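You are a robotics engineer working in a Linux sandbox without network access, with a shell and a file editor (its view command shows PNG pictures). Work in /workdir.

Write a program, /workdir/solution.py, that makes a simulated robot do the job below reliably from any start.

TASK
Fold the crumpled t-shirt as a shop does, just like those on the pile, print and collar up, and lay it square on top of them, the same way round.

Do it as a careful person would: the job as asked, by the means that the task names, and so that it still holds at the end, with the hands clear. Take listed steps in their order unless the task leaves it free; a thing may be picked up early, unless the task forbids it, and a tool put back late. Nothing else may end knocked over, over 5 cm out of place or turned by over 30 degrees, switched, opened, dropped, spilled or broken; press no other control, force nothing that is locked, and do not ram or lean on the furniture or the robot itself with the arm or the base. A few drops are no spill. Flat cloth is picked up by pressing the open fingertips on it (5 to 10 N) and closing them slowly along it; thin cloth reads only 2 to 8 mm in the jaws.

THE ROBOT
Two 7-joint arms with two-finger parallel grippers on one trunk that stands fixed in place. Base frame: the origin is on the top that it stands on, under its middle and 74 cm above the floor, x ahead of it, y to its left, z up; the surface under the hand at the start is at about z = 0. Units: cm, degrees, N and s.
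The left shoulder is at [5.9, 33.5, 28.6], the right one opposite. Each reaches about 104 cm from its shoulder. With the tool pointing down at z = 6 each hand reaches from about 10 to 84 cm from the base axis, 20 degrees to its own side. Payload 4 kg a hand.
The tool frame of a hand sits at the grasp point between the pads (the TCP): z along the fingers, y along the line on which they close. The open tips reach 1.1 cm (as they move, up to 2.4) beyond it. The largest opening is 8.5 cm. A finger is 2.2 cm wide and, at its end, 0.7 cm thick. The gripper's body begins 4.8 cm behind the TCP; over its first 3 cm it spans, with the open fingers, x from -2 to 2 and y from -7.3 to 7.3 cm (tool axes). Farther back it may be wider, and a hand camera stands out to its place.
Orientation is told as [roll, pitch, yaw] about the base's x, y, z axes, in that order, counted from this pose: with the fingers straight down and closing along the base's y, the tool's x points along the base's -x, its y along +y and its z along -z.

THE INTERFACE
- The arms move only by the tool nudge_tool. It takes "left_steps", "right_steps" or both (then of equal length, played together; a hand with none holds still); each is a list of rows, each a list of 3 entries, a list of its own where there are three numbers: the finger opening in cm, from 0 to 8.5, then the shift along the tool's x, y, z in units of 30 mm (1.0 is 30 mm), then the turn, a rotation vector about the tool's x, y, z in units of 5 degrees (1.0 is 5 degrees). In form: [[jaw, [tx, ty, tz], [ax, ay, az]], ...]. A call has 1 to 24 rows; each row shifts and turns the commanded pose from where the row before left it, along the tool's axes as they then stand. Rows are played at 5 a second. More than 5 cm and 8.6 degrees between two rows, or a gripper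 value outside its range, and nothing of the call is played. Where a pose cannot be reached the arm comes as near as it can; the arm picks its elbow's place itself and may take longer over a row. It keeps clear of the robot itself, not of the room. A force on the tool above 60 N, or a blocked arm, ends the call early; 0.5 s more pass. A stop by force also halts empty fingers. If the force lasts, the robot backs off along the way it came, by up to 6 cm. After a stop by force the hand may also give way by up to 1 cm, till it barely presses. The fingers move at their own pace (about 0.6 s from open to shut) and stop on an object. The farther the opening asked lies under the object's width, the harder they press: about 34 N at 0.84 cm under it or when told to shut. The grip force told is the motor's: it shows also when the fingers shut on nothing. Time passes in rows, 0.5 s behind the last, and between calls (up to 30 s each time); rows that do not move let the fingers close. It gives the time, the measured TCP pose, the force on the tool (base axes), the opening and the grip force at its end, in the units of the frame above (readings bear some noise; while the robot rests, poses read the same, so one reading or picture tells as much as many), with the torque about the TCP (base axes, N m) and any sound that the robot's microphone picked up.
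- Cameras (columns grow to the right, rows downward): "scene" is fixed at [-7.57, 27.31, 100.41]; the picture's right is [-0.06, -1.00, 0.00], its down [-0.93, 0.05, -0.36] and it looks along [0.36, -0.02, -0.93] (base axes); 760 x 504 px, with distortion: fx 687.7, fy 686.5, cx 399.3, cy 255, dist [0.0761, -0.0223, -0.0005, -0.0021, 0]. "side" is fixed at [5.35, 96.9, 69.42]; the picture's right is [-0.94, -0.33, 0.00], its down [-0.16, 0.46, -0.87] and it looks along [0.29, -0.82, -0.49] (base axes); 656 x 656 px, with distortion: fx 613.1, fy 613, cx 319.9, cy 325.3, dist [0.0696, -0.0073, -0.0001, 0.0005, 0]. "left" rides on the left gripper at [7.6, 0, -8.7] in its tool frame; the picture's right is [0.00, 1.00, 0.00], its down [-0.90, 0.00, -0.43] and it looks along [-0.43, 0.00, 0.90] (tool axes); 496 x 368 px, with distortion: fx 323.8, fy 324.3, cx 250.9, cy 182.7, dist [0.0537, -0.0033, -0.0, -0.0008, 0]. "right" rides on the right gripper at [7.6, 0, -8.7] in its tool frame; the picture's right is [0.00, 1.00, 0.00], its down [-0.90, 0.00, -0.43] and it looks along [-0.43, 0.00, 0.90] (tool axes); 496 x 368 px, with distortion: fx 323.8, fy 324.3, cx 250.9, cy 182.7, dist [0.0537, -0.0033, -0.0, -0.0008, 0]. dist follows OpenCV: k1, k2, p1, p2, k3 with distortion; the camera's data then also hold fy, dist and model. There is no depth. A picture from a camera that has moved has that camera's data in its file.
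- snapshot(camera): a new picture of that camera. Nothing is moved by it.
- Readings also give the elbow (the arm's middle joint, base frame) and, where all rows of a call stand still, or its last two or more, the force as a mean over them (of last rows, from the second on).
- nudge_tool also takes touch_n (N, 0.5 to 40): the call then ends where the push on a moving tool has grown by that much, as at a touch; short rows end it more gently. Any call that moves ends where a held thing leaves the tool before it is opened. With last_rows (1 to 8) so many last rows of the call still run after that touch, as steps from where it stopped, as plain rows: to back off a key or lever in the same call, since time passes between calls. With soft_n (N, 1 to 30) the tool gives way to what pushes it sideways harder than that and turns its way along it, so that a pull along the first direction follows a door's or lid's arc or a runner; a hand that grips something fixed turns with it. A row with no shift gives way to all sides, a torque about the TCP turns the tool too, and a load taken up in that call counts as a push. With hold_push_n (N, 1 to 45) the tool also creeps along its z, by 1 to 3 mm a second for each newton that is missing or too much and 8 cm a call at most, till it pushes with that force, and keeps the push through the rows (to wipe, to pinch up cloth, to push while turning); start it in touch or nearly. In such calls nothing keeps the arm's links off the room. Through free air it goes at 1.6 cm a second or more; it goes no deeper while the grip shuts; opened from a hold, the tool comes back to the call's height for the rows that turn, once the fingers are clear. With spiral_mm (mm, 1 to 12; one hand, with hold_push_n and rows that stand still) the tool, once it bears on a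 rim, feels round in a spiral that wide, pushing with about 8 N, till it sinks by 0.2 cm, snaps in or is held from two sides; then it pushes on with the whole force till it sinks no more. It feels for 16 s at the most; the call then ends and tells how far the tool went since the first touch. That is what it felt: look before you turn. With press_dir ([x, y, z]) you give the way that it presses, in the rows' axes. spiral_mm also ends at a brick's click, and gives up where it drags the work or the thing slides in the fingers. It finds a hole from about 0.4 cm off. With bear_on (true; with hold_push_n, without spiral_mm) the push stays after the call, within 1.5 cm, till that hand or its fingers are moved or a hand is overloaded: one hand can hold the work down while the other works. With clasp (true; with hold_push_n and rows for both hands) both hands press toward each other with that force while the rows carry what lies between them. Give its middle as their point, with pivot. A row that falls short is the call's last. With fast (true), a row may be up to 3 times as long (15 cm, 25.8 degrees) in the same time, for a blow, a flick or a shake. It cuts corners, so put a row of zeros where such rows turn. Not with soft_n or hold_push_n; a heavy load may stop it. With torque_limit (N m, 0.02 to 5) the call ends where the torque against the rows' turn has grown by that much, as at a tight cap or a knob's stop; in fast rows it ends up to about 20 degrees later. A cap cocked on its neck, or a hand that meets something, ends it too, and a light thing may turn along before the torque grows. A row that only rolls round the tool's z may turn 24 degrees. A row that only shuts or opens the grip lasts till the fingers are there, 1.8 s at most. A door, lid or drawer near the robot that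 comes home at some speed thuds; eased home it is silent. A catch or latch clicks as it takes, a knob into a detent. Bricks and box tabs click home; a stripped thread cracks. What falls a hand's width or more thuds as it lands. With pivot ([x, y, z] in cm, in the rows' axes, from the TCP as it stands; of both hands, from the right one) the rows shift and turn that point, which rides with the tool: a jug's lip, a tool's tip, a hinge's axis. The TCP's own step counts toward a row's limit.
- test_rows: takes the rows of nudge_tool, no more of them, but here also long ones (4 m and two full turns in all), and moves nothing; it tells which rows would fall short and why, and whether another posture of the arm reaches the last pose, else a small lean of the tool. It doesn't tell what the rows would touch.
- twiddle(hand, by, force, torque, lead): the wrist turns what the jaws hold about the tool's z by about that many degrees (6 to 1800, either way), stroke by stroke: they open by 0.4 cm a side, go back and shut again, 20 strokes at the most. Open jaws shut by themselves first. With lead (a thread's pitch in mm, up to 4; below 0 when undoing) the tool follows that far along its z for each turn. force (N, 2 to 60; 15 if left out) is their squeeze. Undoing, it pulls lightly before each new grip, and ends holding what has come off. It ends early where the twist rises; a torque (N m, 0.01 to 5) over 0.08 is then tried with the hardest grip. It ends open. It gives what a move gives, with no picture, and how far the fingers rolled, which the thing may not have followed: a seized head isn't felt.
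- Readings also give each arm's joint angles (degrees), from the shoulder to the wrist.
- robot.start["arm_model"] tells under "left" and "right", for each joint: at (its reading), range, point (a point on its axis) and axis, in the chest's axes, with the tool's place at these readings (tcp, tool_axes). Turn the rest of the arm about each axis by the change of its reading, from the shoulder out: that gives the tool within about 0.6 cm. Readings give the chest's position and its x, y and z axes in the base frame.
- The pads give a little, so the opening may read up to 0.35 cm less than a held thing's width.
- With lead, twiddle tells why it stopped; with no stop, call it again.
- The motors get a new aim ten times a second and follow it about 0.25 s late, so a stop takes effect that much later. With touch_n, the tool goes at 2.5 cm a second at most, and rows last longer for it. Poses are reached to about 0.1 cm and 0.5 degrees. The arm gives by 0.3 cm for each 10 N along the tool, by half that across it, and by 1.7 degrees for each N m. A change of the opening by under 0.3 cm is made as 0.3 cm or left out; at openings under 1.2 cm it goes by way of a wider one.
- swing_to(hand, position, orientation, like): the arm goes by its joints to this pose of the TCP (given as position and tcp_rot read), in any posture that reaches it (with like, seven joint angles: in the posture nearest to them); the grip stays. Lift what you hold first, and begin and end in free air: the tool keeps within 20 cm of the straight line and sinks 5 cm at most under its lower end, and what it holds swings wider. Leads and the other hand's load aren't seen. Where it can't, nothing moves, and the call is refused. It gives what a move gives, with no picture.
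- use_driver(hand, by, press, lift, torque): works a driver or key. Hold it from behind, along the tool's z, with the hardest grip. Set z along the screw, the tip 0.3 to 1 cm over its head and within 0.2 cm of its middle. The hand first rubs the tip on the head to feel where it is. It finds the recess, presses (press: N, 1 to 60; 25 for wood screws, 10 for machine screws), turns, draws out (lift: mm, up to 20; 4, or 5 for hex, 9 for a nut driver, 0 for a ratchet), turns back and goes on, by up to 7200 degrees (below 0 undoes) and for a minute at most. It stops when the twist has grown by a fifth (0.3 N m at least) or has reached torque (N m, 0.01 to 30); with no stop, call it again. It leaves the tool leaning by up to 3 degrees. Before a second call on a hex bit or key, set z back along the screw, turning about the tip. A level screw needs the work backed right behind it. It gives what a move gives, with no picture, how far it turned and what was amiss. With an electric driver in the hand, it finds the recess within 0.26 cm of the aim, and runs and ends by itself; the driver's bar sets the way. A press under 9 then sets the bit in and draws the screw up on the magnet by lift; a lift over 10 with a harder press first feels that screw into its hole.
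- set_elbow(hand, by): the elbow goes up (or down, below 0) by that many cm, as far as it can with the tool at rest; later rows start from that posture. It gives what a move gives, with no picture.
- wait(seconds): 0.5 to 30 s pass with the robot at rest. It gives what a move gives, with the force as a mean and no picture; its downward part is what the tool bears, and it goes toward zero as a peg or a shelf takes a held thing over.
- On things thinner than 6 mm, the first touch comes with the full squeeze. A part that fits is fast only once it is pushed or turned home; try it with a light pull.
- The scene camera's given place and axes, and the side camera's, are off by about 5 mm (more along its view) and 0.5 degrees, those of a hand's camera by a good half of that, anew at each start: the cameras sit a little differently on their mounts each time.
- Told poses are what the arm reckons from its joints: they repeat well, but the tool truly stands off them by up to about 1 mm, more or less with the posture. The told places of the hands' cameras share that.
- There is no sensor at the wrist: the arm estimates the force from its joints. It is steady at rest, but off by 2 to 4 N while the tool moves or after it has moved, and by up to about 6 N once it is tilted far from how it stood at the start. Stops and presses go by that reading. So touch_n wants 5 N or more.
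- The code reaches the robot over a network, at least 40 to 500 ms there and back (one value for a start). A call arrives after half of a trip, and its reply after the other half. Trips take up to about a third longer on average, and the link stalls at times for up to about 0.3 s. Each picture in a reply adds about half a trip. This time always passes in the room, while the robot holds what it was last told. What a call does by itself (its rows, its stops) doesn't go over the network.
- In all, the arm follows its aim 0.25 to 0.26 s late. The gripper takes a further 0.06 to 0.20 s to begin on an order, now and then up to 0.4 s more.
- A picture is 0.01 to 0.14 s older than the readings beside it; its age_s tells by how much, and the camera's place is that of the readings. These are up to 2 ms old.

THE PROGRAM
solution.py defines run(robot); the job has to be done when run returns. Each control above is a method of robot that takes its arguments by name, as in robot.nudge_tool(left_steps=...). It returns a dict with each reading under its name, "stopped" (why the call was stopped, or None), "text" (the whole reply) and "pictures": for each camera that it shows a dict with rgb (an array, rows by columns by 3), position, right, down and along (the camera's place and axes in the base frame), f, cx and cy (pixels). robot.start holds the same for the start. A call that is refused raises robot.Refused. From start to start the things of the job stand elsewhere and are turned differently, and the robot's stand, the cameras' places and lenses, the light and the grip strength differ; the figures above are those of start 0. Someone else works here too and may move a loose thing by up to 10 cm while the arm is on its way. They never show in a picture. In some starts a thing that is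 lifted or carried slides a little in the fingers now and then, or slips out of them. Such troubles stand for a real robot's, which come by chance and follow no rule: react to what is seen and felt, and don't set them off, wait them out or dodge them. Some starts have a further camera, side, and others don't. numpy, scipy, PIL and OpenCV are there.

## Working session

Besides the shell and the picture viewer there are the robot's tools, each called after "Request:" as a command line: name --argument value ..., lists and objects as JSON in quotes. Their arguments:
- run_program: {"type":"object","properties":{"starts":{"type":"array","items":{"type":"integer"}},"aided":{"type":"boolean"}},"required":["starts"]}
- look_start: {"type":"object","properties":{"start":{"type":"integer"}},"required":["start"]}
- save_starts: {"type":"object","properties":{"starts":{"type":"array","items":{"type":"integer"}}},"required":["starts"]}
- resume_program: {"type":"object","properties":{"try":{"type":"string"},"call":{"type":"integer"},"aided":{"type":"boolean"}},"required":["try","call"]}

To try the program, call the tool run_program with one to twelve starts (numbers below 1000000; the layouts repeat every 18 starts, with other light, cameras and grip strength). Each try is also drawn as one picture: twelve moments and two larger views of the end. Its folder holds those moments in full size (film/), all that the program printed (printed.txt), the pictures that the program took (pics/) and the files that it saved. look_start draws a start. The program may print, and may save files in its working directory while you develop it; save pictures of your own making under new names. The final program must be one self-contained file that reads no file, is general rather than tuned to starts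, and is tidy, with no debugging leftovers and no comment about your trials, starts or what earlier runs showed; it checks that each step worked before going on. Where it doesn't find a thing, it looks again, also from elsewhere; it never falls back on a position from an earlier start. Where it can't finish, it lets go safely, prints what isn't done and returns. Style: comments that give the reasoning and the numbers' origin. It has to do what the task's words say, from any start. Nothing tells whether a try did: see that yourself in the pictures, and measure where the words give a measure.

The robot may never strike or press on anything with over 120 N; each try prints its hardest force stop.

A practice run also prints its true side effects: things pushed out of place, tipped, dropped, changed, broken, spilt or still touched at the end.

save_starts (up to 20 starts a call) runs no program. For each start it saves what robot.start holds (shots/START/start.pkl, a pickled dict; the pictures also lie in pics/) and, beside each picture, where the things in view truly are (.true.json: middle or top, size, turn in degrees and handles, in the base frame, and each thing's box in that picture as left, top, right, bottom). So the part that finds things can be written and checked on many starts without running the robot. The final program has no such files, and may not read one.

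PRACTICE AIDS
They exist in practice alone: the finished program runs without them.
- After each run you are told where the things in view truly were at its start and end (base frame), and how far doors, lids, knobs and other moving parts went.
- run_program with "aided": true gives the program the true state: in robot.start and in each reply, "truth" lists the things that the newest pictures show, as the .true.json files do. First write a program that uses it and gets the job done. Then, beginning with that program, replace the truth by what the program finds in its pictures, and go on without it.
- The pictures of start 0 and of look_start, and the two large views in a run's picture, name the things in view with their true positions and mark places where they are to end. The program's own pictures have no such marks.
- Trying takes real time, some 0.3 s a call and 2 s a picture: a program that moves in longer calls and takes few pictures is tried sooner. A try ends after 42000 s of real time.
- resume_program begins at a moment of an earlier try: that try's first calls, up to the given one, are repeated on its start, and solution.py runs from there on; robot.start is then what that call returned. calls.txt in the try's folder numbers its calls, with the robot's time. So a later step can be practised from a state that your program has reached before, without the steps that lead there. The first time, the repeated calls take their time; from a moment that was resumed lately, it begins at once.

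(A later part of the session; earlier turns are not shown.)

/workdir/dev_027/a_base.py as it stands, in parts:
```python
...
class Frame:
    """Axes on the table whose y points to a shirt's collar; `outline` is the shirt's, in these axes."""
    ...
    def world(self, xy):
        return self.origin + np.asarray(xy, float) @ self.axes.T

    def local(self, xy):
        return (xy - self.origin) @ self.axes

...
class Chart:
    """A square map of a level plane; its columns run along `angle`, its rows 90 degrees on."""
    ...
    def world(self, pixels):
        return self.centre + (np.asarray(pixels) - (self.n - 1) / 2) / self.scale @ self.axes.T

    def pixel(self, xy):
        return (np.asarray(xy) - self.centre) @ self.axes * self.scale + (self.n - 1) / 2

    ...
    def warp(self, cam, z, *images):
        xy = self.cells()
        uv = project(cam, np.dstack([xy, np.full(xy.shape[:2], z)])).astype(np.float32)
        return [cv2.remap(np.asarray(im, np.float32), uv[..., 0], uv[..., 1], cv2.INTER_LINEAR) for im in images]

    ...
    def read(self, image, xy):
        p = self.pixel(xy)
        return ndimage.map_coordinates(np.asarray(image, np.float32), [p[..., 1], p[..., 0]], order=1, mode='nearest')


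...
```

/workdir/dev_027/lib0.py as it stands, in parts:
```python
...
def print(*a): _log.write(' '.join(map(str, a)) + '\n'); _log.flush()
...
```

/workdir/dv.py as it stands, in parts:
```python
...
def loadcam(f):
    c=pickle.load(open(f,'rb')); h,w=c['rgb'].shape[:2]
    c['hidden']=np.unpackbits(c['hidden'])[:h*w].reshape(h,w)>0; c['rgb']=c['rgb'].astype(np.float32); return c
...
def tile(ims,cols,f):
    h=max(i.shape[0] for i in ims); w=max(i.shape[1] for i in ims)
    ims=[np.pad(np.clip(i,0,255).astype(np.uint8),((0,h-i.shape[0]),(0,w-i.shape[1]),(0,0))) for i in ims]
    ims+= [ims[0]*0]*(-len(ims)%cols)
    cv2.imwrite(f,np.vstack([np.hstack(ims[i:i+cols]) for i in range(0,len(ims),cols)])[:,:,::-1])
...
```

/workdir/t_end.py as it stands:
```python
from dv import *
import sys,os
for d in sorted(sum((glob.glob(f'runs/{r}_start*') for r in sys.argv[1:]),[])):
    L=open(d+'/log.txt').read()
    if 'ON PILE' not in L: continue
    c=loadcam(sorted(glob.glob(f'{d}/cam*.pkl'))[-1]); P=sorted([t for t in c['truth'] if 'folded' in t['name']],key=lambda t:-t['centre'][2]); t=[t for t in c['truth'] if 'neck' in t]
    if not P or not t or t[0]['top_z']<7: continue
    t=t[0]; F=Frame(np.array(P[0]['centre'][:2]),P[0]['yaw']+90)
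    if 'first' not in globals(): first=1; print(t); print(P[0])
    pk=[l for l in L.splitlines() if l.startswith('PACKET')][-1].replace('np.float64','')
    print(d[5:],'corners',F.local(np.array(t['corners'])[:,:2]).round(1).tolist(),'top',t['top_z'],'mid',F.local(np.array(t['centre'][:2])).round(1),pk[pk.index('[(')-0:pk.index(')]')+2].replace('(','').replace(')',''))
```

View /workdir/view/a.png

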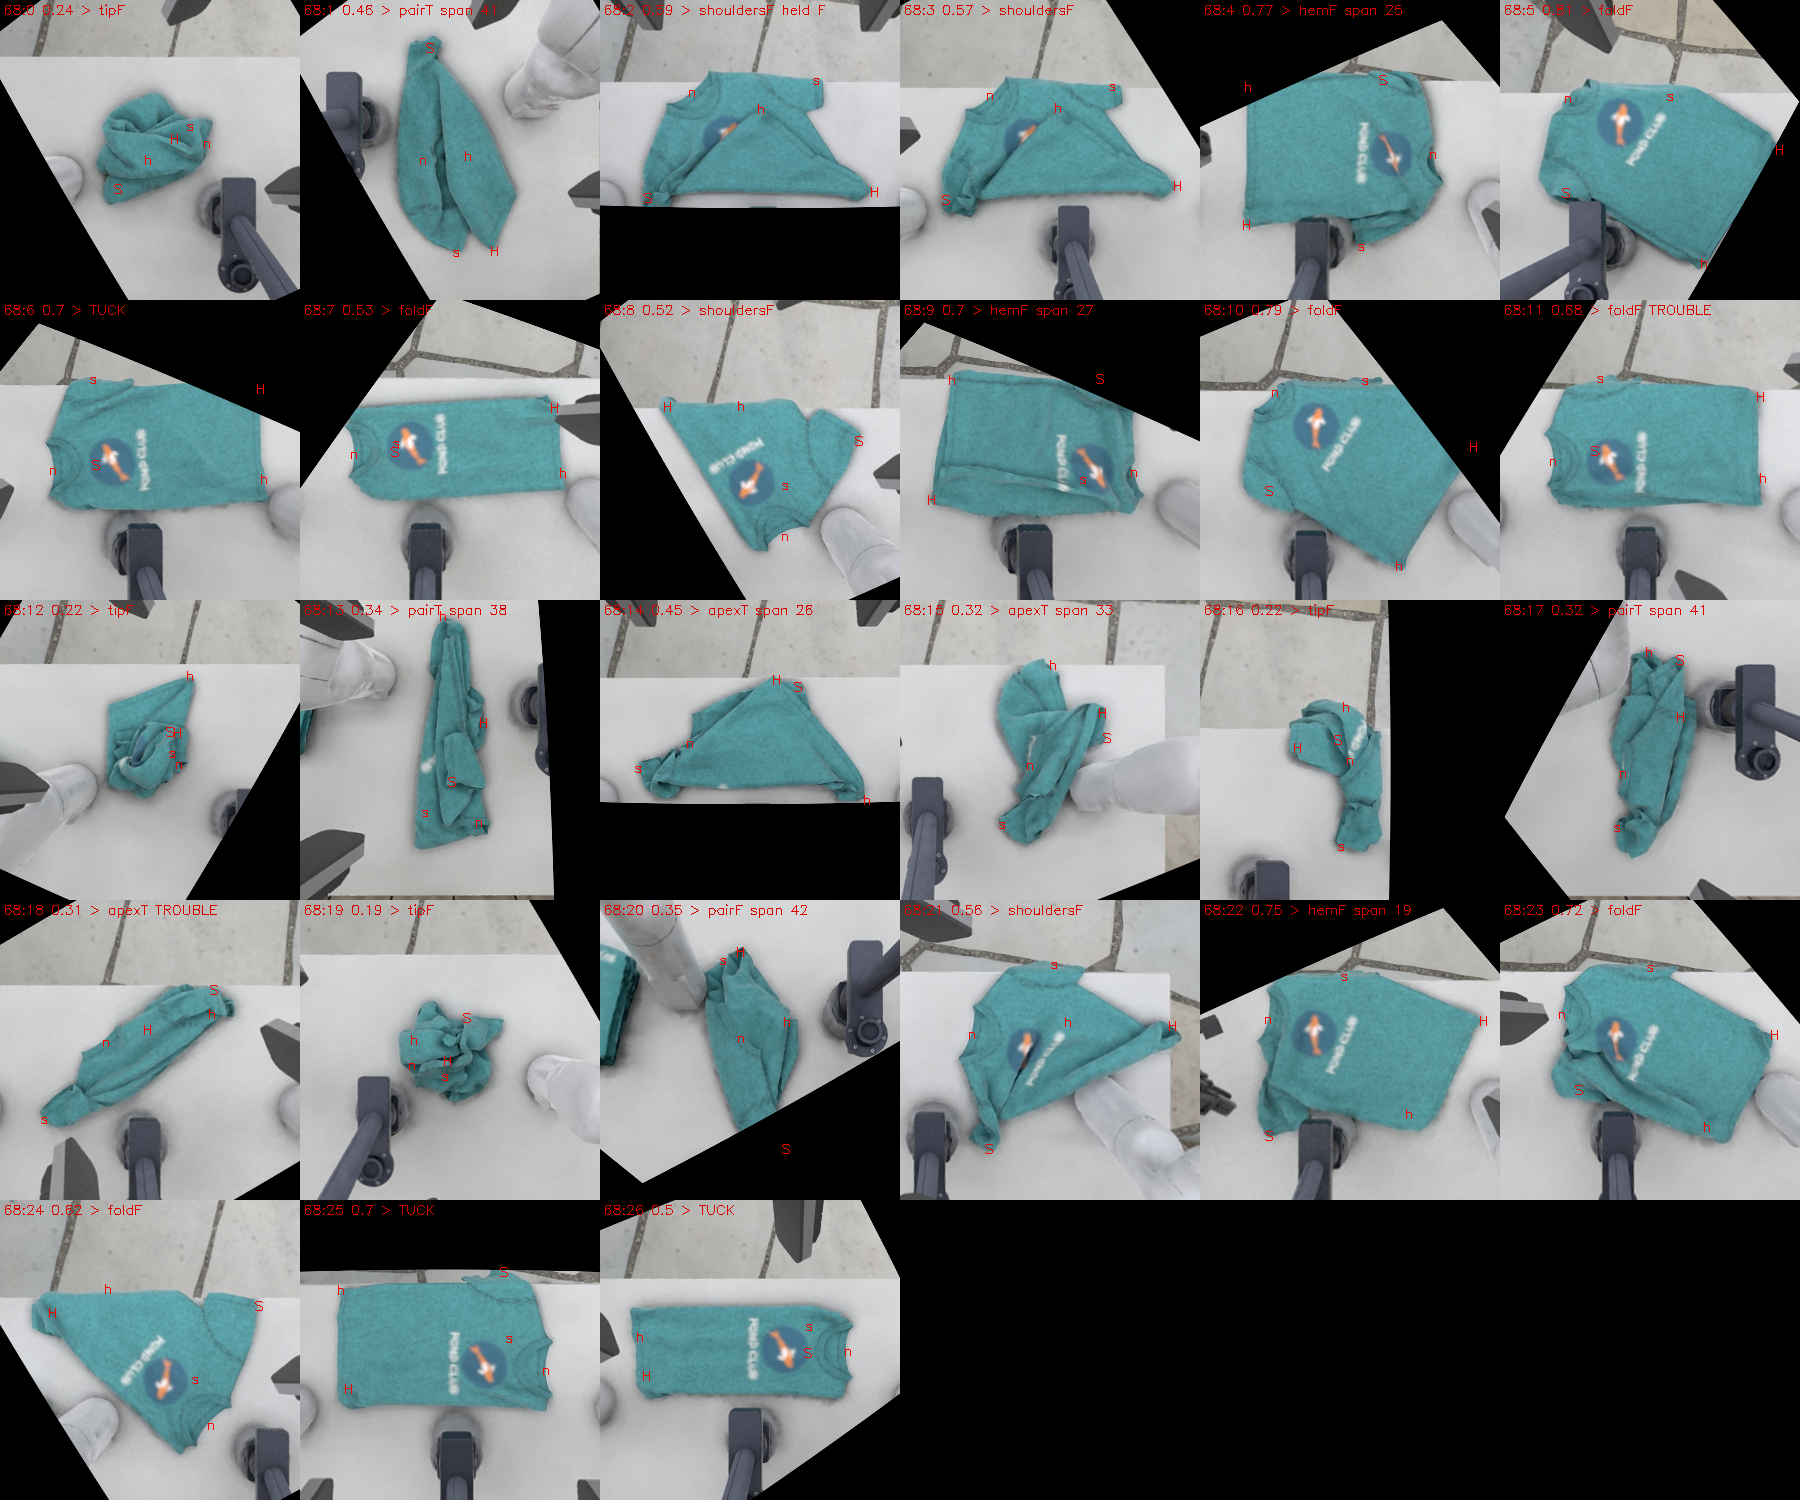

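```bash
cd /workdir && sed -i "s/,pk\[pk.index('\[(')-0.*$/,pk[pk.index('None' if 'None' in pk else 'cm'):][4:36])/" t_end.py && python3 t_end.py 027 | tail -10; grep -E '^(SEE|FOLD\?|  option|LAY|TUCK|TROUBLE)' runs/027_start68/log.txt | awk '/^SEE 6 /{f=1} /^SEE 12 /{f=0} f' | cut -c1-330
```

```text
027_start54 corners [[-9.1, -10.1], [7.6, -9.0], [8.9, 11.3], [-8.9, 9.7]] top 10.1 mid [0.1 0.1]  [16.5, 16.6, 18.5, 19.5, 17.8] 
027_start56 corners [[-8.3, -10.3], [9.2, -10.7], [10.0, 11.2], [-8.4, 10.4]] top 9.8 mid [ 0.1 -0.4]  [18.5, 18.6, 18.2, 18.6, 17.8] 
027_start57 corners [[-11.5, 9.4], [-10.5, -9.1], [8.2, -10.3], [10.9, 10.4]] top 10.0 mid [-0.5 -0.5]  [19.6, 19.3, 19.0, 19.6, 18.7] 
027_start58 corners [[-9.9, -11.6], [8.2, -12.6], [9.4, 8.6], [-9.6, 7.9]] top 9.7 mid [-0.6 -2.4]  [17.7, 18.1, 18.7, 18.4, 18.3] 
027_start60 corners [[-9.7, 9.0], [-8.6, -11.3], [7.6, -12.5], [6.9, 9.8]] top 10.5 mid [-0.7 -2.2]  [16.9, 17.9, 18.5, 18.3, 18.1] 
027_start62 corners [[-9.2, 8.8], [-8.6, -12.9], [8.6, -13.0], [10.1, 9.5]] top 9.3 mid [ 0.1 -2.6]  [18.4, 18.7, 19.0, 19.1, 18.8] 
027_start63 corners [[-9.3, 9.7], [-8.9, -11.5], [8.4, -11.1], [9.8, 9.3]] top 10.0 mid [-0.5 -1.6]  [17.4, 17.8, 19.0, 19.1, 17.5] 
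027_start64 corners [[-10.2, 9.7], [-8.6, -10.4], [7.4, -10.8], [10.0, 9.8]] top 9.6 mid [-0.2 -0.3]  [18.4, 18.4, 18.4, 18.1, 17.0] 
027_start66 corners [[-8.6, 8.8], [-9.2, -10.4], [8.9, -10.8], [9.7, 9.6]] top 9.8 mid [ 0.1 -1.5]  [16.8, 17.4, 18.0, 18.5, 18.3] 
027_start69 corners [[-9.8, -12.0], [8.5, -11.9], [8.7, 10.3], [-9.6, 8.4]] top 9.8 mid [-0.9 -1.9]  [17.9, 17.7, 17.7, 18.0, 18.0] 
SEE 6 area 1015 blue 46 [0.7, [[12.2, -26.9, 0.2], [30.2, -26.1, 0.2], [32.2, 7.1, -7.3], [15.0, 6.6, 0.8]], [14.0, 15.2, 0.2], 3.1]
FOLD? folded [-1] flat [1] skew 3.6 neck -0.4 [[8.7, 8.8, 9.0, 9.6, 9.7, 9.8, 9.3, 9.4, 9.3, 9.1, 8.9, 8.7], [16.8, 17.2, 17.4, 17.2, 16.7, 15.2, 15.2, 15.3, 15.3, 15.4, 15.0, 14.9]] [[-1.9, 0.3, -1.0, 0.0, -1.3], [-42.4, -42.3, -42.0, -42.1, -42.2]]
TUCK ['left', 'right'] strain 1.6 slack 1.2
SEE 7 area 785 blue 46 [0.53, [[12.5, -26.7, 0.2], [25.5, -25.0, 0.5], [18.5, 6.5, 0.3], [16.7, 6.9, 0.7]], [16.2, 15.1, 0.2], 2.8]
FOLD? folded [1] flat [] skew 0.7 neck -0.3 [[10.4, 10.6, 10.5, 10.5, 10.6, 10.8, 10.9, 10.6, 10.5, 10.4, 10.4, 10.3], [8.2, 8.3, 8.3, 8.4, 8.4, 8.3, 8.4, 8.4, 8.3, 8.4, 8.2, 8.0]] [[-1.5, 0.6, -0.5, 0.2, -0.9], [-42.8, -42.2, -41.8, -42.6, -40.2]]
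  option fold 0.0 88.37575660615126
LAY fold cost 88.4 [21. -6.] 120 flip False ['left', 'right'] strain 5.4 slack 0.1
SEE 8 area 720 blue 45 [0.52, [[31.6, -12.0, -17.4], [31.3, 2.9, -8.5], [15.8, -21.0, 0.1], [24.6, -35.6, 1.3]], [5.6, -20.8, 0.2], 2.1]
FOLD? folded [] flat [] skew 2.1 neck 0.1 [[19.3, 23.5, 23.2, 22.0, 20.2, 15.7, 15.2, 9.4, 4.6, -0.3, -4.3, 0.0], [7.5, 7.4, 7.3, 7.3, 7.4, 7.3, 7.3, 7.4, 7.4, 7.6, 7.6, 0.0]] [[-0.4, 1.2, -0.5, 0.4, -6.5], [-26.2, -27.7, -31.5, -36.0, -34.5]]
  option shoulders 0.8 33.68301380424393
  option pair 3.2 26.077310288547036
LAY shoulders cost 33.7 [ 15. -21.] 270 flip False ['right', 'left'] strain 8.3 slack 0.8
SEE 9 area 1038 blue 34 [0.7, [[31.1, 13.2, 0.1], [7.0, 17.3, 1.6], [11.3, -13.2, 0.1], [31.3, -16.4, 0.1]], [12.7, -23.2, 0.2], 3.6]
FOLD? folded [] flat [] skew 0.1 neck 0.4 [[17.0, 18.3, 18.6, 18.1, 17.4, 18.0, 18.0, 18.3, 18.4, 18.7, 19.5, 19.5], [9.0, 8.7, 9.2, 9.4, 9.3, 9.3, 9.2, 8.9, 9.1, 9.1, 8.8, 8.5]] [[-4.2, -4.2, -4.3, -2.1, -3.7], [-41.7, -42.5, -43.6, -44.4, -39.2]]
  option side 1.0 63.773234929419765
  option hem 0.2 37.55032862944291
  option sleeve 1.8 None
  option pair 3.2 28.028710186658557
LAY hem cost 37.6 [  9. -24.] 240 flip False ['left', 'right'] strain 5.9 slack 1.1
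SEE 10 area 1131 blue 46 [0.79, [[-4.0, -18.2, 0.2], [19.9, -33.1, 0.9], [33.2, -11.7, -13.5], [11.0, 7.7, 0.1]], [30.9, 6.6, 0.2], 2.9]
FOLD? folded [] flat [-1] skew 2.8 neck 9.0 [[17.6, 18.6, 18.5, 18.2, 17.4, 16.2, 16.0, 16.2, 16.0, 16.0, 15.7, 15.6], [5.5, 6.8, 8.6, 10.5, 12.5, 14.6, 15.7, 15.8, 15.7, 15.7, 15.5, 15.5]] [[-1.4, -0.7, -1.4, -4.7, -10.1], [-41.3, -41.4, -41.2, -41.0, -41.1]]
  option fold 0.012119588889326849 40.9918772394077
LAY fold cost 41.0 [ 9. -3.] 180 flip False ['left', 'right'] strain 8.8 slack 0.7
SEE 11 area 994 blue 44 [0.68, [[13.7, -23.7, 0.2], [29.9, -23.1, 0.8], [33.7, 8.7, -8.4], [19.0, 9.9, 0.1]], [17.0, 18.2, 0.2], 2.9]
FOLD? folded [] flat [1] skew 4.9 neck 0.6 [[9.1, 9.3, 9.6, 9.5, 9.6, 9.4, 9.3, 9.1, 9.0, 9.3, 9.7, 10.0], [15.1, 15.5, 16.4, 16.9, 16.0, 15.9, 14.8, 14.7, 14.4, 14.3, 14.2, 13.8]] [[-1.8, -0.3, -1.0, 0.5, -1.0], [-42.2, -42.1, -41.8, -42.0, -42.1]]
  option fold 0.3915549875329494 61.50150170494375
LAY fold cost 61.5 [6. 6.] 195 flip False ['left', 'right'] strain 10.3 slack 0.3
TROUBLE an arm did not get along its way: out of reach
```

```bash
cd /workdir && awk '/^SEE 11 /{f=1} /^SEE 12 /{f=0} f' runs/027_start68/log.txt | grep -v truth | cut -c1-220 | head -60; echo ......; awk '/^SEE 18 /{f=1} /^SEE 19 /{f=0} f' runs/027_start68/log.txt | grep -v truth | cut -c1-260 | tail -50
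```

```text
SEE 11 area 994 blue 44 [0.68, [[13.7, -23.7, 0.2], [29.9, -23.1, 0.8], [33.7, 8.7, -8.4], [19.0, 9.9, 0.1]], [17.0, 18.2, 0.2], 2.9]
FOLD? folded [] flat [1] skew 4.9 neck 0.6 [[9.1, 9.3, 9.6, 9.5, 9.6, 9.4, 9.3, 9.1, 9.0, 9.3, 9.7, 10.0], [15.1, 15.5, 16.4, 16.9, 16.0, 15.9, 14.8, 14.7, 14.4, 14.3, 14.2, 13.8]] [[-1.8, -0.3, -1.0, 0.5, -1.0], [-42.2,
  option fold 0.3915549875329494 61.50150170494375
LAY fold cost 61.5 [6. 6.] 195 flip False ['left', 'right'] strain 10.3 slack 0.3
   #225 swing_to {'hand': 'left', 'like': [49.0, 14.0, 0.0, 129.0, 8.0, 44.0, -144.0]} t=726.1 real=4688 
        left [25.12, 15.16, 13.81] [-0.1, 8.0, -90.9] F [1.9, 0.1, 1.2] gap 2.44 0.1 q [48, 14, -1, 129, 8, 44, -144]
   #226 swing_to {'hand': 'right', 'like': [53.0, 14.0, 0.0, 132.0, 17.0, 46.0, 38.0]} t=729.4 real=4690 
        right [24.54, -19.38, 13.63] [0.1, -16.0, -75.7] F [0.7, 0.5, 0.6] gap 8.53 0.0 q [52, 14, -2, 133, 18, 46, 37]
   #227 nudge_tool {'left_steps': 3, 'right_steps': 3} t=730.5 real=4692 
        left [25.17, 15.2, 2.74] [0.1, 8.0, -90.4] F [0.2, -1.3, 1.3] gap 3.57 0.1 q [51, 32, 3, 136, 11, 18, -149]
        right [24.49, -19.41, 2.77] [-0.1, -16.1, -75.7] F [0.3, 1.2, 0.4] gap 3.57 0.3 q [57, 34, 5, 139, 29, 20, 23]
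   #228 nudge_tool {'left_steps': 7, 'right_steps': 7, 'hold_push_n': 7} t=733.5 real=4718 
        left [25.21, 15.16, 2.75] [0.2, 7.7, -90.6] F [2.1, -0.7, 8.1] gap 0.32 29.4 q [51, 32, 3, 136, 11, 18, -149]
        right [24.47, -19.45, 2.77] [-0.4, -16.0, -75.7] F [-0.6, 2.4, 5.8] gap 0.35 24.2 q [56, 33, 5, 139, 29, 20, 24]
   #229 nudge_tool {'left_steps': 24, 'right_steps': 24} t=739.0 real=4770 
        left [44.3, 1.77, 35.14] [-2.7, 35.0, 144.6] F [0.7, 0.1, -0.5] gap 0.32 29.2 q [44, 3, 1, 106, 12, 38, -16]
        right [18.11, 19.2, 35.59] [-18.3, -6.6, 161.2] F [-1.5, -2.5, 0.4] gap 0.35 23.0 q [52, 20, -32, 79, 8, 64, -103]
   #230 nudge_tool {'left_steps': 6, 'right_steps': 6} t=739.8 real=4777 
      !! left hand out of reach, approached as far as the arm can: row 1 (row 1: the arm would meet the other arm; short by 0.3 cm and 4.0 degrees)
      !! right hand out of reach, approached as far as the arm can: row 1 (row 1: the arm would meet the other arm; short by 2.1 cm and 5.0 degrees)
        left [44.01, 1.5, 35.37] [-5.7, 36.1, 140.1] F [1.5, 0.1, 0.6] gap 0.32 29.8 q [45, 2, 0, 107, 15, 36, -16]
        right [18.94, 19.77, 35.64] [-18.4, -7.7, 159.2] F [-0.8, -1.3, 1.1] gap 0.35 23.1 q [51, 21, -32, 78, 8, 64, -104]
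TROUBLE an arm did not get along its way: out of reach
   #231 nudge_tool {'right_steps': 1} t=740.9 real=4786 
        right [18.96, 19.79, 35.62] [-18.4, -7.7, 159.2] F [-0.8, -0.7, 1.4] gap 2.44 0.0 q [51, 21, -32, 78, 8, 64, -104]
   #232 nudge_tool {'right_steps': 2} t=741.7 real=4792 
      !! right hand out of reach, approached as far as the arm can: row 1 (row 1: the arm would meet the other arm; short by 0.4 cm and 0.0 degrees)
        right [18.91, 19.2, 37.13] [-18.4, -7.7, 159.2] F [-1.3, -0.2, 0.2] gap 2.44 0.0 q [51, 20, -32, 77, 7, 66, -103]
   #233 nudge_tool {'right_steps': 1} t=742.4 real=4798 
      !! right hand out of reach, approached as far as the arm can: row 1 (row 1: the arm would meet the other arm; short by 4.4 cm and 0.0 degrees)
        right [18.9, 19.21, 37.13] [-18.4, -7.7, 159.2] F [-1.2, -0.3, 0.3] gap 2.44 0.0 q [51, 20, -32, 77, 7, 66, -103]
   #234 swing_to {'hand': 'right', 'like': [20.0, -25.0, 0.0, 125.0, 0.0, 80.0, -52.0]} t=746.2 real=4825 
        right [18.32, -28.53, 30.28] [0.0, 0.2, 148.6] F [-0.4, -0.4, 0.8] gap 2.44 0.0 q [20, -25, 0, 125, 0, 80, -52]
   #235 swing_to {'hand': 'right', 'like': [-10.0, -20.0, 0.0, 122.0, 0.0, 78.0, 0.0]} t=749.5 real=4850 
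        right [22.08, -35.88, 30.6] [-0.2, -0.2, 169.9] F [-0.6, 1.0, -0.3] gap 2.44 0.0 q [-10, -20, 1, 122, 0, 78, 0]
   #236 nudge_tool {'left_steps': 17} t=753.5 real=4889 
        left [15.53, 14.57, 7.27] [-1.7, -12.9, 142.3] F [0.4, -0.5, 1.4] gap 0.32 29.4 q [51, 24, -9, 136, 1, 32, -22]
   #237 nudge_tool {'left_steps': 1} t=754.4 real=4899 
        left [15.54, 14.55, 7.3] [-1.4, -12.8, 142.2] F [0.0, 0.0, -0.2] gap 2.44 0.0 q [51, 24, -9, 137, 0, 32, -22]
   #238 nudge_tool {'left_steps': 2} t=755.4 real=4907 
        left [15.8, 14.23, 13.27] [-1.4, -12.6, 142.2] F [0.2, -0.1, -1.0] gap 2.44 0.1 q [49, 14, -10, 132, -1, 46, -20]
   #239 swing_to {'hand': 'left', 'like': [21.0, -19.0, 0.0, 104.0, -17.0, 97.0, 97.0]} t=762.5 real=4923 
        left [17.74, 18.63, 41.38] [0.0, 17.7, 60.1] F [-1.5, -0.1, -1.5] gap 2.44 0.1 q [23, -19, 2, 105, -17, 97, 96]
   #240 nudge_tool {'left_steps': 1} t=763.9 real=4923 
        left [17.75, 18.65, 41.46] [0.0, 17.7, 60.1] F [-1.1, -0.1, -2.4] gap 8.53 0.1 q [23, -19, 2, 104, -17, 97, 96]
   #241 snapshot {'camera': 'left'} t=None real=4924 
......
SEE 18 area 426 blue 0 [0.31, [[25.6, -13.8, 0.2], [22.3, -0.8, 0.1], [4.6, 19.6, 0.8], [30.4, -14.3, 0.7]], [19.9, 7.3, 0.2], 4.3]
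  option apex 3 31.423554125365587
  option apex 3 24.433590516050412
LAY apex cost 24.4 [  9. -27.] 240 flip True ['left', 'right'] strain 6.0 slack 0.8
   #352 swing_to {'hand': 'left', 'like': [35.0, 29.0, 0.0, 117.0, -52.0, 41.0, 122.0]} t=1138.7 real=7044 
        left [30.11, -3.69, 13.48] [0.1, 32.1, 65.2] F [-1.8, 0.3, -0.1] gap 2.44 0.0 q [34, 29, -2, 117, -51, 41, 122]
   #353 swing_to {'hand': 'right', 'like': [20.0, 10.0, 0.0, 95.0, 0.0, 75.0, -39.0]} t=1141.4 real=7046 
        right [41.38, -20.15, 30.85] [-0.2, -0.2, 160.5] F [-0.2, 1.1, 1.7] gap 8.53 0.1 q [20, 10, 0, 95, 0, 75, -39]
   #354 swing_to {'hand': 'right', 'like': [5.0, 16.0, 0.0, 134.0, -29.0, 47.0, -37.0]} t=1143.9 real=7047 
        right [25.83, -20.25, 13.55] [0.0, -24.3, 125.3] F [0.6, -0.5, 0.0] gap 8.53 0.2 q [5, 16, 1, 134, -29, 47, -36]
   #355 nudge_tool {'left_steps': 3, 'right_steps': 3} t=1145.5 real=7057 
        left [28.85, -7.69, 3.11] [0.5, 32.1, 64.8] F [-3.1, 3.0, 17.4] gap 3.65 3.3 q [33, 45, -11, 116, -66, 26, 137]
        right [27.03, -16.41, 2.84] [-0.3, -23.6, 125.6] F [-1.6, -0.8, 7.0] gap 3.48 0.6 q [5, 37, -10, 136, -46, 22, -23]
   #356 nudge_tool {'left_steps': 7, 'right_steps': 7, 'hold_push_n': 7} t=1148.5 real=7099 
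        left [28.92, -7.47, 3.2] [0.0, 32.4, 64.6] F [-3.9, 1.3, 10.3] gap 0.35 32.7 q [32, 45, -12, 117, -66, 25, 138]
        right [27.15, -16.35, 2.94] [-0.2, -23.7, 125.4] F [0.3, 0.8, 8.2] gap 0.67 20.7 q [5, 37, -10, 136, -46, 23, -23]
   #357 nudge_tool {'left_steps': 24, 'right_steps': 24} t=1153.1 real=7163 stopped in row 17 (left hand): the arm was blocked; the commanded pose is now the measured one
      !! stops so far: 1
      !! stopped in row 17 (left hand): the arm was blocked; the commanded pose is now the measured one
        left [15.56, -1.0, 40.93] [8.4, 6.0, 152.6] F [-3.4, -10.1, -0.1] gap 0.32 32.7 q [85, -3, 12, 91, -1, 81, -45]
        right [14.57, -12.87, 40.87] [-7.7, -10.1, 120.2] F [2.6, 11.0, -0.2] gap 0.43 33.0 q [33, -23, -13, 105, -13, 87, -107]
TROUBLE an arm did not get along its way: stopped in row 17 (left hand): the arm was blocked; the commanded pose is now the measured one
   #358 nudge_tool {'right_steps': 1} t=1154.6 real=7177 
      !! stops so far: 1
        right [14.58, -12.86, 40.89] [-7.6, -10.2, 120.1] F [0.9, 0.3, 0.4] gap 2.35 0.1 q [33, -23, -13, 105, -13, 87, -106]
   #359 nudge_tool {'right_steps': 2} t=1155.6 real=7182 
      !! stops so far: 1
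        right [14.48, -13.63, 46.79] [-7.5, -9.5, 120.0] F [-1.4, 0.4, 0.1] gap 2.35 0.2 q [32, -22, -13, 94, -12, 98, -108]
   #360 swing_to {'hand': 'right', 'like': [-10.0, -10.0, 0.0, 100.0, 0.0, 90.0, 0.0]} t=1161.8 real=7215 
      !! stops so far: 1
        right [29.78, -37.15, 39.01] [0.2, 0.1, 169.8] F [1.0, 2.0, -0.2] gap 2.35 0.1 q [-8, -10, 2, 100, 0, 90, -1]
   #361 nudge_tool {'left_steps': 12} t=1164.8 real=7238 
      !! stops so far: 1
        left [14.0, -14.86, 7.2] [-0.1, 0.2, 152.8] F [0.4, -0.5, 2.4] gap 0.32 33.1 q [86, 40, 9, 97, -8, 44, -46]
   #362 nudge_tool {'left_steps': 1} t=1166.0 real=7247 
      !! stops so far: 1
        left [13.96, -14.84, 7.3] [-0.1, 0.2, 152.8] F [-0.3, -0.7, 1.1] gap 2.44 0.0 q [86, 40, 9, 97, -8, 44, -46]
   #363 nudge_tool {'left_steps': 2} t=1167.1 real=7253 
      !! stops so far: 1
        left [14.02, -14.88, 13.36] [-0.1, 0.2, 152.8] F [0.4, 0.5, -1.0] gap 2.44 0.1 q [87, 34, 10, 94, -6, 53, -48]
   #364 swing_to {'hand': 'left', 'like': [88.0, 13.0, 0.0, 43.0, 9.0, 108.0, -25.0]} t=1171.1 real=7259 
      !! stops so far: 1
        left [11.7, -10.88, 57.44] [-0.2, 17.5, 120.1] F [-0.2, 1.0, -0.7] gap 2.44 0.0 q [89, 13, 2, 43, 8, 108, -24]
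   #365 nudge_tool {'left_steps': 1} t=1172.5 real=7260 
      !! stops so far: 1
        left [11.72, -10.89, 57.42] [-0.2, 17.4, 120.1] F [-0.2, 1.0, -0.7] gap 8.53 0.0 q [89, 13, 2, 43, 8, 108, -24]
   #366 snapshot {'camera': 'left'} t=None real=7260 
```

```bash
cd /workdir && python3 - <<'E'
from dv import *
import re
for s in (54,56,57,62,65,66,69):
    d=f'runs/027_start{s}'; L=open(d+'/log.txt').read().splitlines(); last=None; act=''
    for l in L:
        if l.startswith(('LAY','TUCK','SLIDE','CLIMB','FAULT')): act+=' '+' '.join(l.split()[:2])
        m=re.search(r'#(\d+) snapshot',l)
        if m:
            c=loadcam(f'{d}/cam{int(m[1]):03d}.pkl'); P=[t for t in c['truth'] if 'folded' in t['name'] and t['centre'][2]>5]
            if P:
                now=np.array(P[0]['centre'][:2]+[P[0]['yaw']])
                if last is not None and abs(now-last).max()>0.15: print(s,m[1],'moved',Frame(last[:2],last[2]+90).local(now[:2]).round(1),now[2]-last[2],'after',act)
                last=now; act=''
E
sed -n '/^def note_pile/,/^def [a-z]/p;/^class Pile/,/^class [A-Z]/p' dev/*.py | head -120
```

```text
54 134 moved [ 0.6 -0.9] 0.0 after  CLIMB ['right',
56 378 moved [-0.4 -1.3] 0.0 after  CLIMB ['left',
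57 329 moved [-0.  -1.7] 1.0 after  CLIMB ['left',
62 218 moved [ 0.3 -0. ] 0.0 after  LAY hem
62 276 moved [0. 1.] -1.0 after  CLIMB ['left',
65 132 moved [-0.2 -0.4] -1.0 after  CLIMB ['left',
66 109 moved [-0.2 -0.4] -1.0 after  CLIMB ['left',
69 174 moved [0.1 0.7] -1.0 after  CLIMB ['left',
class Pile(Frame):
    """The top shirt of the pile, from its middle."""
    size = np.array([18.9, 22.9])
    DISC_AT = -2.25  # where a folded shirt's print lies along its length

    def __init__(self, disc_middle, collar, top):
        self.centre, self.top = disc_middle - self.DISC_AT * heading(collar), top
        super().__init__(self.centre, collar)
        # A shirt drawn on to the pile ends about 3 degrees anticlockwise of its way, so the way is turned against that.
        self.aim = Frame(self.world((0.4, 0)), collar - 2.5)

    def box(self, margin):
        return self.world(np.array([(-1, -1), (1, -1), (1, 1), (-1, 1)]) * (self.size / 2 + margin))

    def distance(self, xy):
        """From its sides, below 0 within them; the lower shirts stand out a little."""
        outside = abs(self.local(xy)) - self.size / 2 - 0.7
        return np.linalg.norm(np.maximum(outside, 0), axis=-1) + np.minimum(outside.max(-1), 0)

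    def covers(self, cam):
        """The pixels of a picture that the pile may fill; its lower shirts stand out by up to a centimetre."""
        outline = project(cam, [at(xy, z) for xy in self.box(0.9) for z in (0, self.top - 1)])
        mask = np.zeros(cam['hidden'].shape, np.uint8)
        if outline.min() > -5e3:
            cv2.fillConvexPoly(mask, cv2.convexHull(outline.astype(np.int32)), 1)
        return mask > 0


def piles_in(cam, centre, half):
    """The prints that lie well above the table, in the middle of a cloth rectangle of a folded shirt's size."""
    found, cloth = [], ndimage.binary_fill_holes(cloth_pixels(cam['rgb']))
    for middle, collar, radius in read_prints(cam, centre, half, 6):
        # A print that looks larger than it is lies nearer to the camera.
        eye, nearer = cam['position'], DISC_RADIUS / radius
        top = eye[2] - (eye[2] - 6) * nearer
        level = (top + 6) / 2 if eye[2] < 55 else 6
        pile = Pile(eye[:2] + (middle - eye[:2]) * (eye[2] - level) / (eye[2] - 6), collar, level)
        ring = np.vstack([np.linspace(a, b, 8) for a, b in zip(pile.box(-2.8), np.roll(pile.box(-2.8), 1, 0))])
        u, v = project(cam, np.c_[ring, np.full(len(ring), level)]).T
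        seen = ndimage.map_coordinates((~cam['hidden']).astype(float), [v, u], order=0) > 0
        if seen.mean() > 0.6 and ndimage.map_coordinates(cloth.astype(float), [v, u], order=0)[seen].mean() > 0.7:
            found.append(pile)
    return found


class Sighting:
def note_pile(room, cam):
    """Someone may have moved the pile: take it from any picture that shows it well."""
    found = [p for p in piles_in(cam, room.pile.centre, 26) if np.linalg.norm(p.centre - room.pile.centre) < 14]
    if found:
        room.pile = min(found, key=lambda p: np.linalg.norm(p.centre - room.pile.centre))
    return bool(found)


def survey(arms, cams, pile=None):
```

```bash
cd /workdir && python3 - <<'E'
from dv import *
import re
ims=[]
for d in ('runs/024_start35','runs/024_start32','runs/026_start50'):
    L=open(d+'/log.txt').read().splitlines()
    for i,l in enumerate(L):
        if l.startswith('CLIMB'):
            print(d,l); j=next((j for j in range(i,len(L)) if L[j].startswith(('ON PILE','FAULT'))),None)
            if j is None: continue
            print(L[j]); 
            for x in L[i:j]:
                if re.match(r' +(#\d+ nudge|left \[|right \[|truth)',x): print(x[:150])
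            n=int(re.findall(r'#(\d+) snapshot','\n'.join(L[:j]))[-1]); c=loadcam(f'{d}/cam{n:03d}.pkl'); P=sorted([t for t in c['truth'] if 'folded' in t['name']],key=lambda t:-t['centre'][2])
            print([t for t in c['truth'] if 'neck' in t])
            F=Frame(np.array(P[0]['centre'][:2]),P[0]['yaw']+90)
            ch=Chart(P[0]["centre"][:2],16,18,P[0]['yaw']); im=ch.warp(c,7.5,c['rgb'])[0]; im=(255*(im.clip(0,255)/255)**.75).astype(np.uint8).copy()
            cv2.polylines(im,[ch.pixel(F.world(np.array([(-1,-1),(1,-1),(1,1),(-1,1)])*(9.45,11.45))).astype(np.int32)],True,(255,0,0),1); ims.append(im[::-1].copy())
tile(ims,len(ims),'view/a.png')
E
```

```text
runs/024_start35 CLIMB ['left'] strain 0.0 slack 2.0 [[[-0.0, -0.0], [0.0, 0.0]]]
ON PILE [-0.8  0.3] turn 3.0 over [-0.3  1.2] [-0.6  0.9]
        left [38.07, -5.23, 14.15] [0.1, 0.0, -172.1] F [0.8, 0.9, 0.7] gap 8.52 0.0 q [51, 35, 2, 90, -1, 55, -57]
        right [26.85, -45.07, 39.04] [0.1, 0.0, 149.9] F [1.5, 0.4, -1.1] gap 8.52 0.0 q [-29, -10, 1, 100, 0, 90, 0]
   #137 nudge_tool {'left_steps': 3} t=419.4 real=4312 
        left [38.01, -5.17, 3.03] [0.0, 0.0, -172.1] F [1.8, 0.0, 1.9] gap 8.03 0.2 q [50, 45, 0, 95, 0, 39, -57]
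        truth [[42.9, -1.3, 0.1], [44.4, -4.5, 0.1], [51.7, -4.2, 0.9], [49.0, -4.9, 0.1]] [58.5, -1.8, 0.2] 0.28 4.2
   #138 nudge_tool {'left_steps': 7, 'hold_push_n': 7} t=423.8 real=4407 
        left [38.07, -5.35, 3.28] [0.1, 0.4, -171.9] F [1.2, -1.4, 7.5] gap 1.33 18.7 q [50, 45, 1, 95, 0, 40, -58]
        truth [[43.1, -1.8, 0.1], [44.9, -4.5, 0.2], [51.6, -4.2, 0.8], [49.0, -4.9, 0.1]] [58.0, -2.4, 0.2] 0.25 5.1
   #139 nudge_tool {'left_steps': 20} t=428.5 real=4508 
        left [16.9, -19.45, 9.77] [0.0, -0.3, -155.1] F [1.6, 0.8, 11.7] gap 1.27 18.1 q [80, 42, 4, 85, -4, 53, -100]
        truth [[29.6, -10.7, 7.5], [30.2, -17.6, 7.1], [29.9, -14.4, 7.9], [28.5, -16.9, 7.1]] [35.3, -10.1, 6.4] 0.23 11.7
   #140 nudge_tool {'left_steps': 9, 'hold_push_n': 5} t=431.4 real=4580 
        left [16.79, -19.34, 9.19] [-0.3, -0.3, -155.2] F [0.5, -0.3, 1.4] gap 8.52 0.1 q [80, 43, 4, 85, -4, 52, -100]
        truth [[29.6, -10.6, 7.5], [30.2, -17.6, 7.1], [29.8, -14.4, 7.9], [28.5, -16.9, 7.1]] [35.3, -10.1, 6.5] 0.26 11.2
   #141 nudge_tool {'left_steps': 1} t=432.3 real=4593 
        left [16.79, -19.34, 9.21] [-0.3, -0.3, -155.2] F [0.5, -0.4, 1.5] gap 8.52 0.1 q [80, 43, 4, 85, -4, 52, -100]
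        truth [[29.6, -10.6, 7.5], [30.2, -17.6, 7.1], [29.8, -14.4, 7.9], [28.5, -16.9, 7.1]] [35.3, -10.1, 6.5] 0.26 11.2
   #142 nudge_tool {'left_steps': 2} t=433.4 real=4607 
        left [16.79, -19.24, 15.13] [-0.2, -0.3, -155.2] F [-0.3, 0.0, -0.9] gap 8.52 0.1 q [80, 38, 4, 81, -3, 61, -100]
        truth [[29.6, -10.7, 7.5], [30.2, -17.6, 7.0], [29.9, -14.4, 7.8], [28.5, -16.9, 7.0]] [35.3, -10.1, 6.4] 0.26 11.4
        left [20.95, -15.48, 41.43] [0.0, 17.5, 179.9] F [2.0, 0.0, -0.4] gap 8.52 0.1 q [84, 25, 2, 58, 17, 95, -81]
[{'name': 'teal t-shirt', 'centre': [24.1, -16.1, 8.2], 'corners': [[32.2, -3.7, 7.6], [13.7, -13.8, 7.4], [16.7, -26.0, 7.2], [38.2, -19.6, 7.1]], 'top_z': 11.4, 'own_corners': [[29.6, -10.7, 7.5], [30.2, -17.6, 7.0], [29.9, -14.4, 7.8], [28.5, -16.9, 7.0]], 'lies_open': 0.26, 'neck': [35.3, -10.1, 6.4]}]
runs/026_start50 CLIMB ['left'] strain 4.1 slack 1.0 [[[-8.0, 2.0], [-45.0, 9.0]]]
ON PILE [ 0.8 -0.1] turn 3.0 over [-1.1  0.4] [ 0.4 -0.1]
        left [-16.08, 55.39, 14.04] [-0.3, -8.1, -11.7] F [0.5, -1.6, -0.3] gap 8.51 0.0 q [-135, 20, 4, 119, -7, 49, -24]
   #166 nudge_tool {'left_steps': 3} t=526.2 real=4360 
        left [-16.08, 55.4, 3.12] [0.2, -8.1, -11.9] F [0.4, -1.1, 0.1] gap 8.03 0.2 q [-138, 35, 2, 125, -10, 28, -20]
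        truth [[-21.5, 49.1, 0.2], [-22.0, 60.4, 0.1], [-26.8, 55.5, 0.1], [-27.3, 58.3, 0.7]] [-35.9, 60.4, 0.3] 0.29 3.9
   #167 nudge_tool {'left_steps': 7, 'hold_push_n': 7} t=530.8 real=4466 
        left [-16.18, 55.49, 3.38] [0.3, -7.7, -12.1] F [-0.4, -1.1, 6.4] gap 1.09 33.9 q [-138, 34, 2, 125, -11, 28, -19]
        truth [[-20.2, 50.6, 0.2], [-21.7, 59.7, 0.1], [-26.5, 55.5, 0.1], [-27.0, 58.3, 0.9]] [-35.1, 60.4, 0.2] 0.25 4.8
   #168 nudge_tool {'left_steps': 22} t=536.1 real=4623 
        left [9.23, 48.59, 9.37] [4.3, -47.7, -17.4] F [10.1, -1.3, 26.7] gap 1.02 32.5 q [-150, 41, -22, 138, -21, 44, -16]
        truth [[-4.9, 45.7, 6.7], [-2.9, 53.8, 6.7], [-0.3, 47.4, 6.8], [0.1, 51.4, 8.5]] [-7.3, 53.9, 6.4] 0.22 10.9
   #169 nudge_tool {'left_steps': 9, 'hold_push_n': 5} t=545.7 real=4902 
        left [8.55, 49.0, 8.49] [4.1, -46.0, -16.7] F [1.6, -1.7, 3.8] gap 8.61 0.2 q [-150, 42, -22, 138, -21, 42, -16]
        truth [[-5.4, 46.0, 6.8], [-2.9, 53.8, 6.7], [-0.5, 47.4, 6.9], [0.0, 52.0, 8.4]] [-7.5, 53.8, 6.4] 0.25 11.1
   #170 nudge_tool {'left_steps': 1} t=546.8 real=4923 
        left [8.55, 49.0, 8.49] [4.1, -46.0, -16.7] F [1.7, -1.7, 3.7] gap 8.61 0.2 q [-150, 42, -22, 138, -21, 42, -16]
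        truth [[-5.4, 46.0, 6.8], [-2.9, 53.8, 6.7], [-0.5, 47.4, 6.9], [0.0, 52.0, 8.4]] [-7.5, 53.8, 6.4] 0.25 11.1
   #171 nudge_tool {'left_steps': 2} t=548.2 real=4944 
        left [7.14, 49.31, 13.78] [4.2, -45.6, -16.7] F [-0.1, -1.0, 0.1] gap 8.51 0.1 q [-152, 31, -21, 134, -20, 56, -18]
        truth [[-5.4, 46.0, 6.8], [-2.9, 53.8, 6.7], [-0.5, 47.4, 6.8], [-0.1, 52.0, 8.4]] [-7.6, 53.8, 6.4] 0.26 11.1
        left [1.11, 46.55, 41.03] [0.0, 17.7, -90.1] F [0.3, -0.5, -0.8] gap 8.51 0.1 q [-132, -35, 2, 111, -11, 91, 43]
[{'name': 'teal t-shirt', 'centre': [3.4, 50.9, 7.9], 'corners': [[11.2, 41.6, 8.7], [13.6, 58.2, 8.3], [-6.6, 61.1, 6.9], [-9.5, 45.8, 7.1]], 'top_z': 11.1, 'own_corners': [[-5.4, 46.0, 6.8], [-2.9, 53.8, 6.7], [-0.5, 47.4, 6.8], [-0.1, 52.0, 8.4]], 'lies_open': 0.26, 'neck': [-7.6, 53.8, 6.4]}]
```

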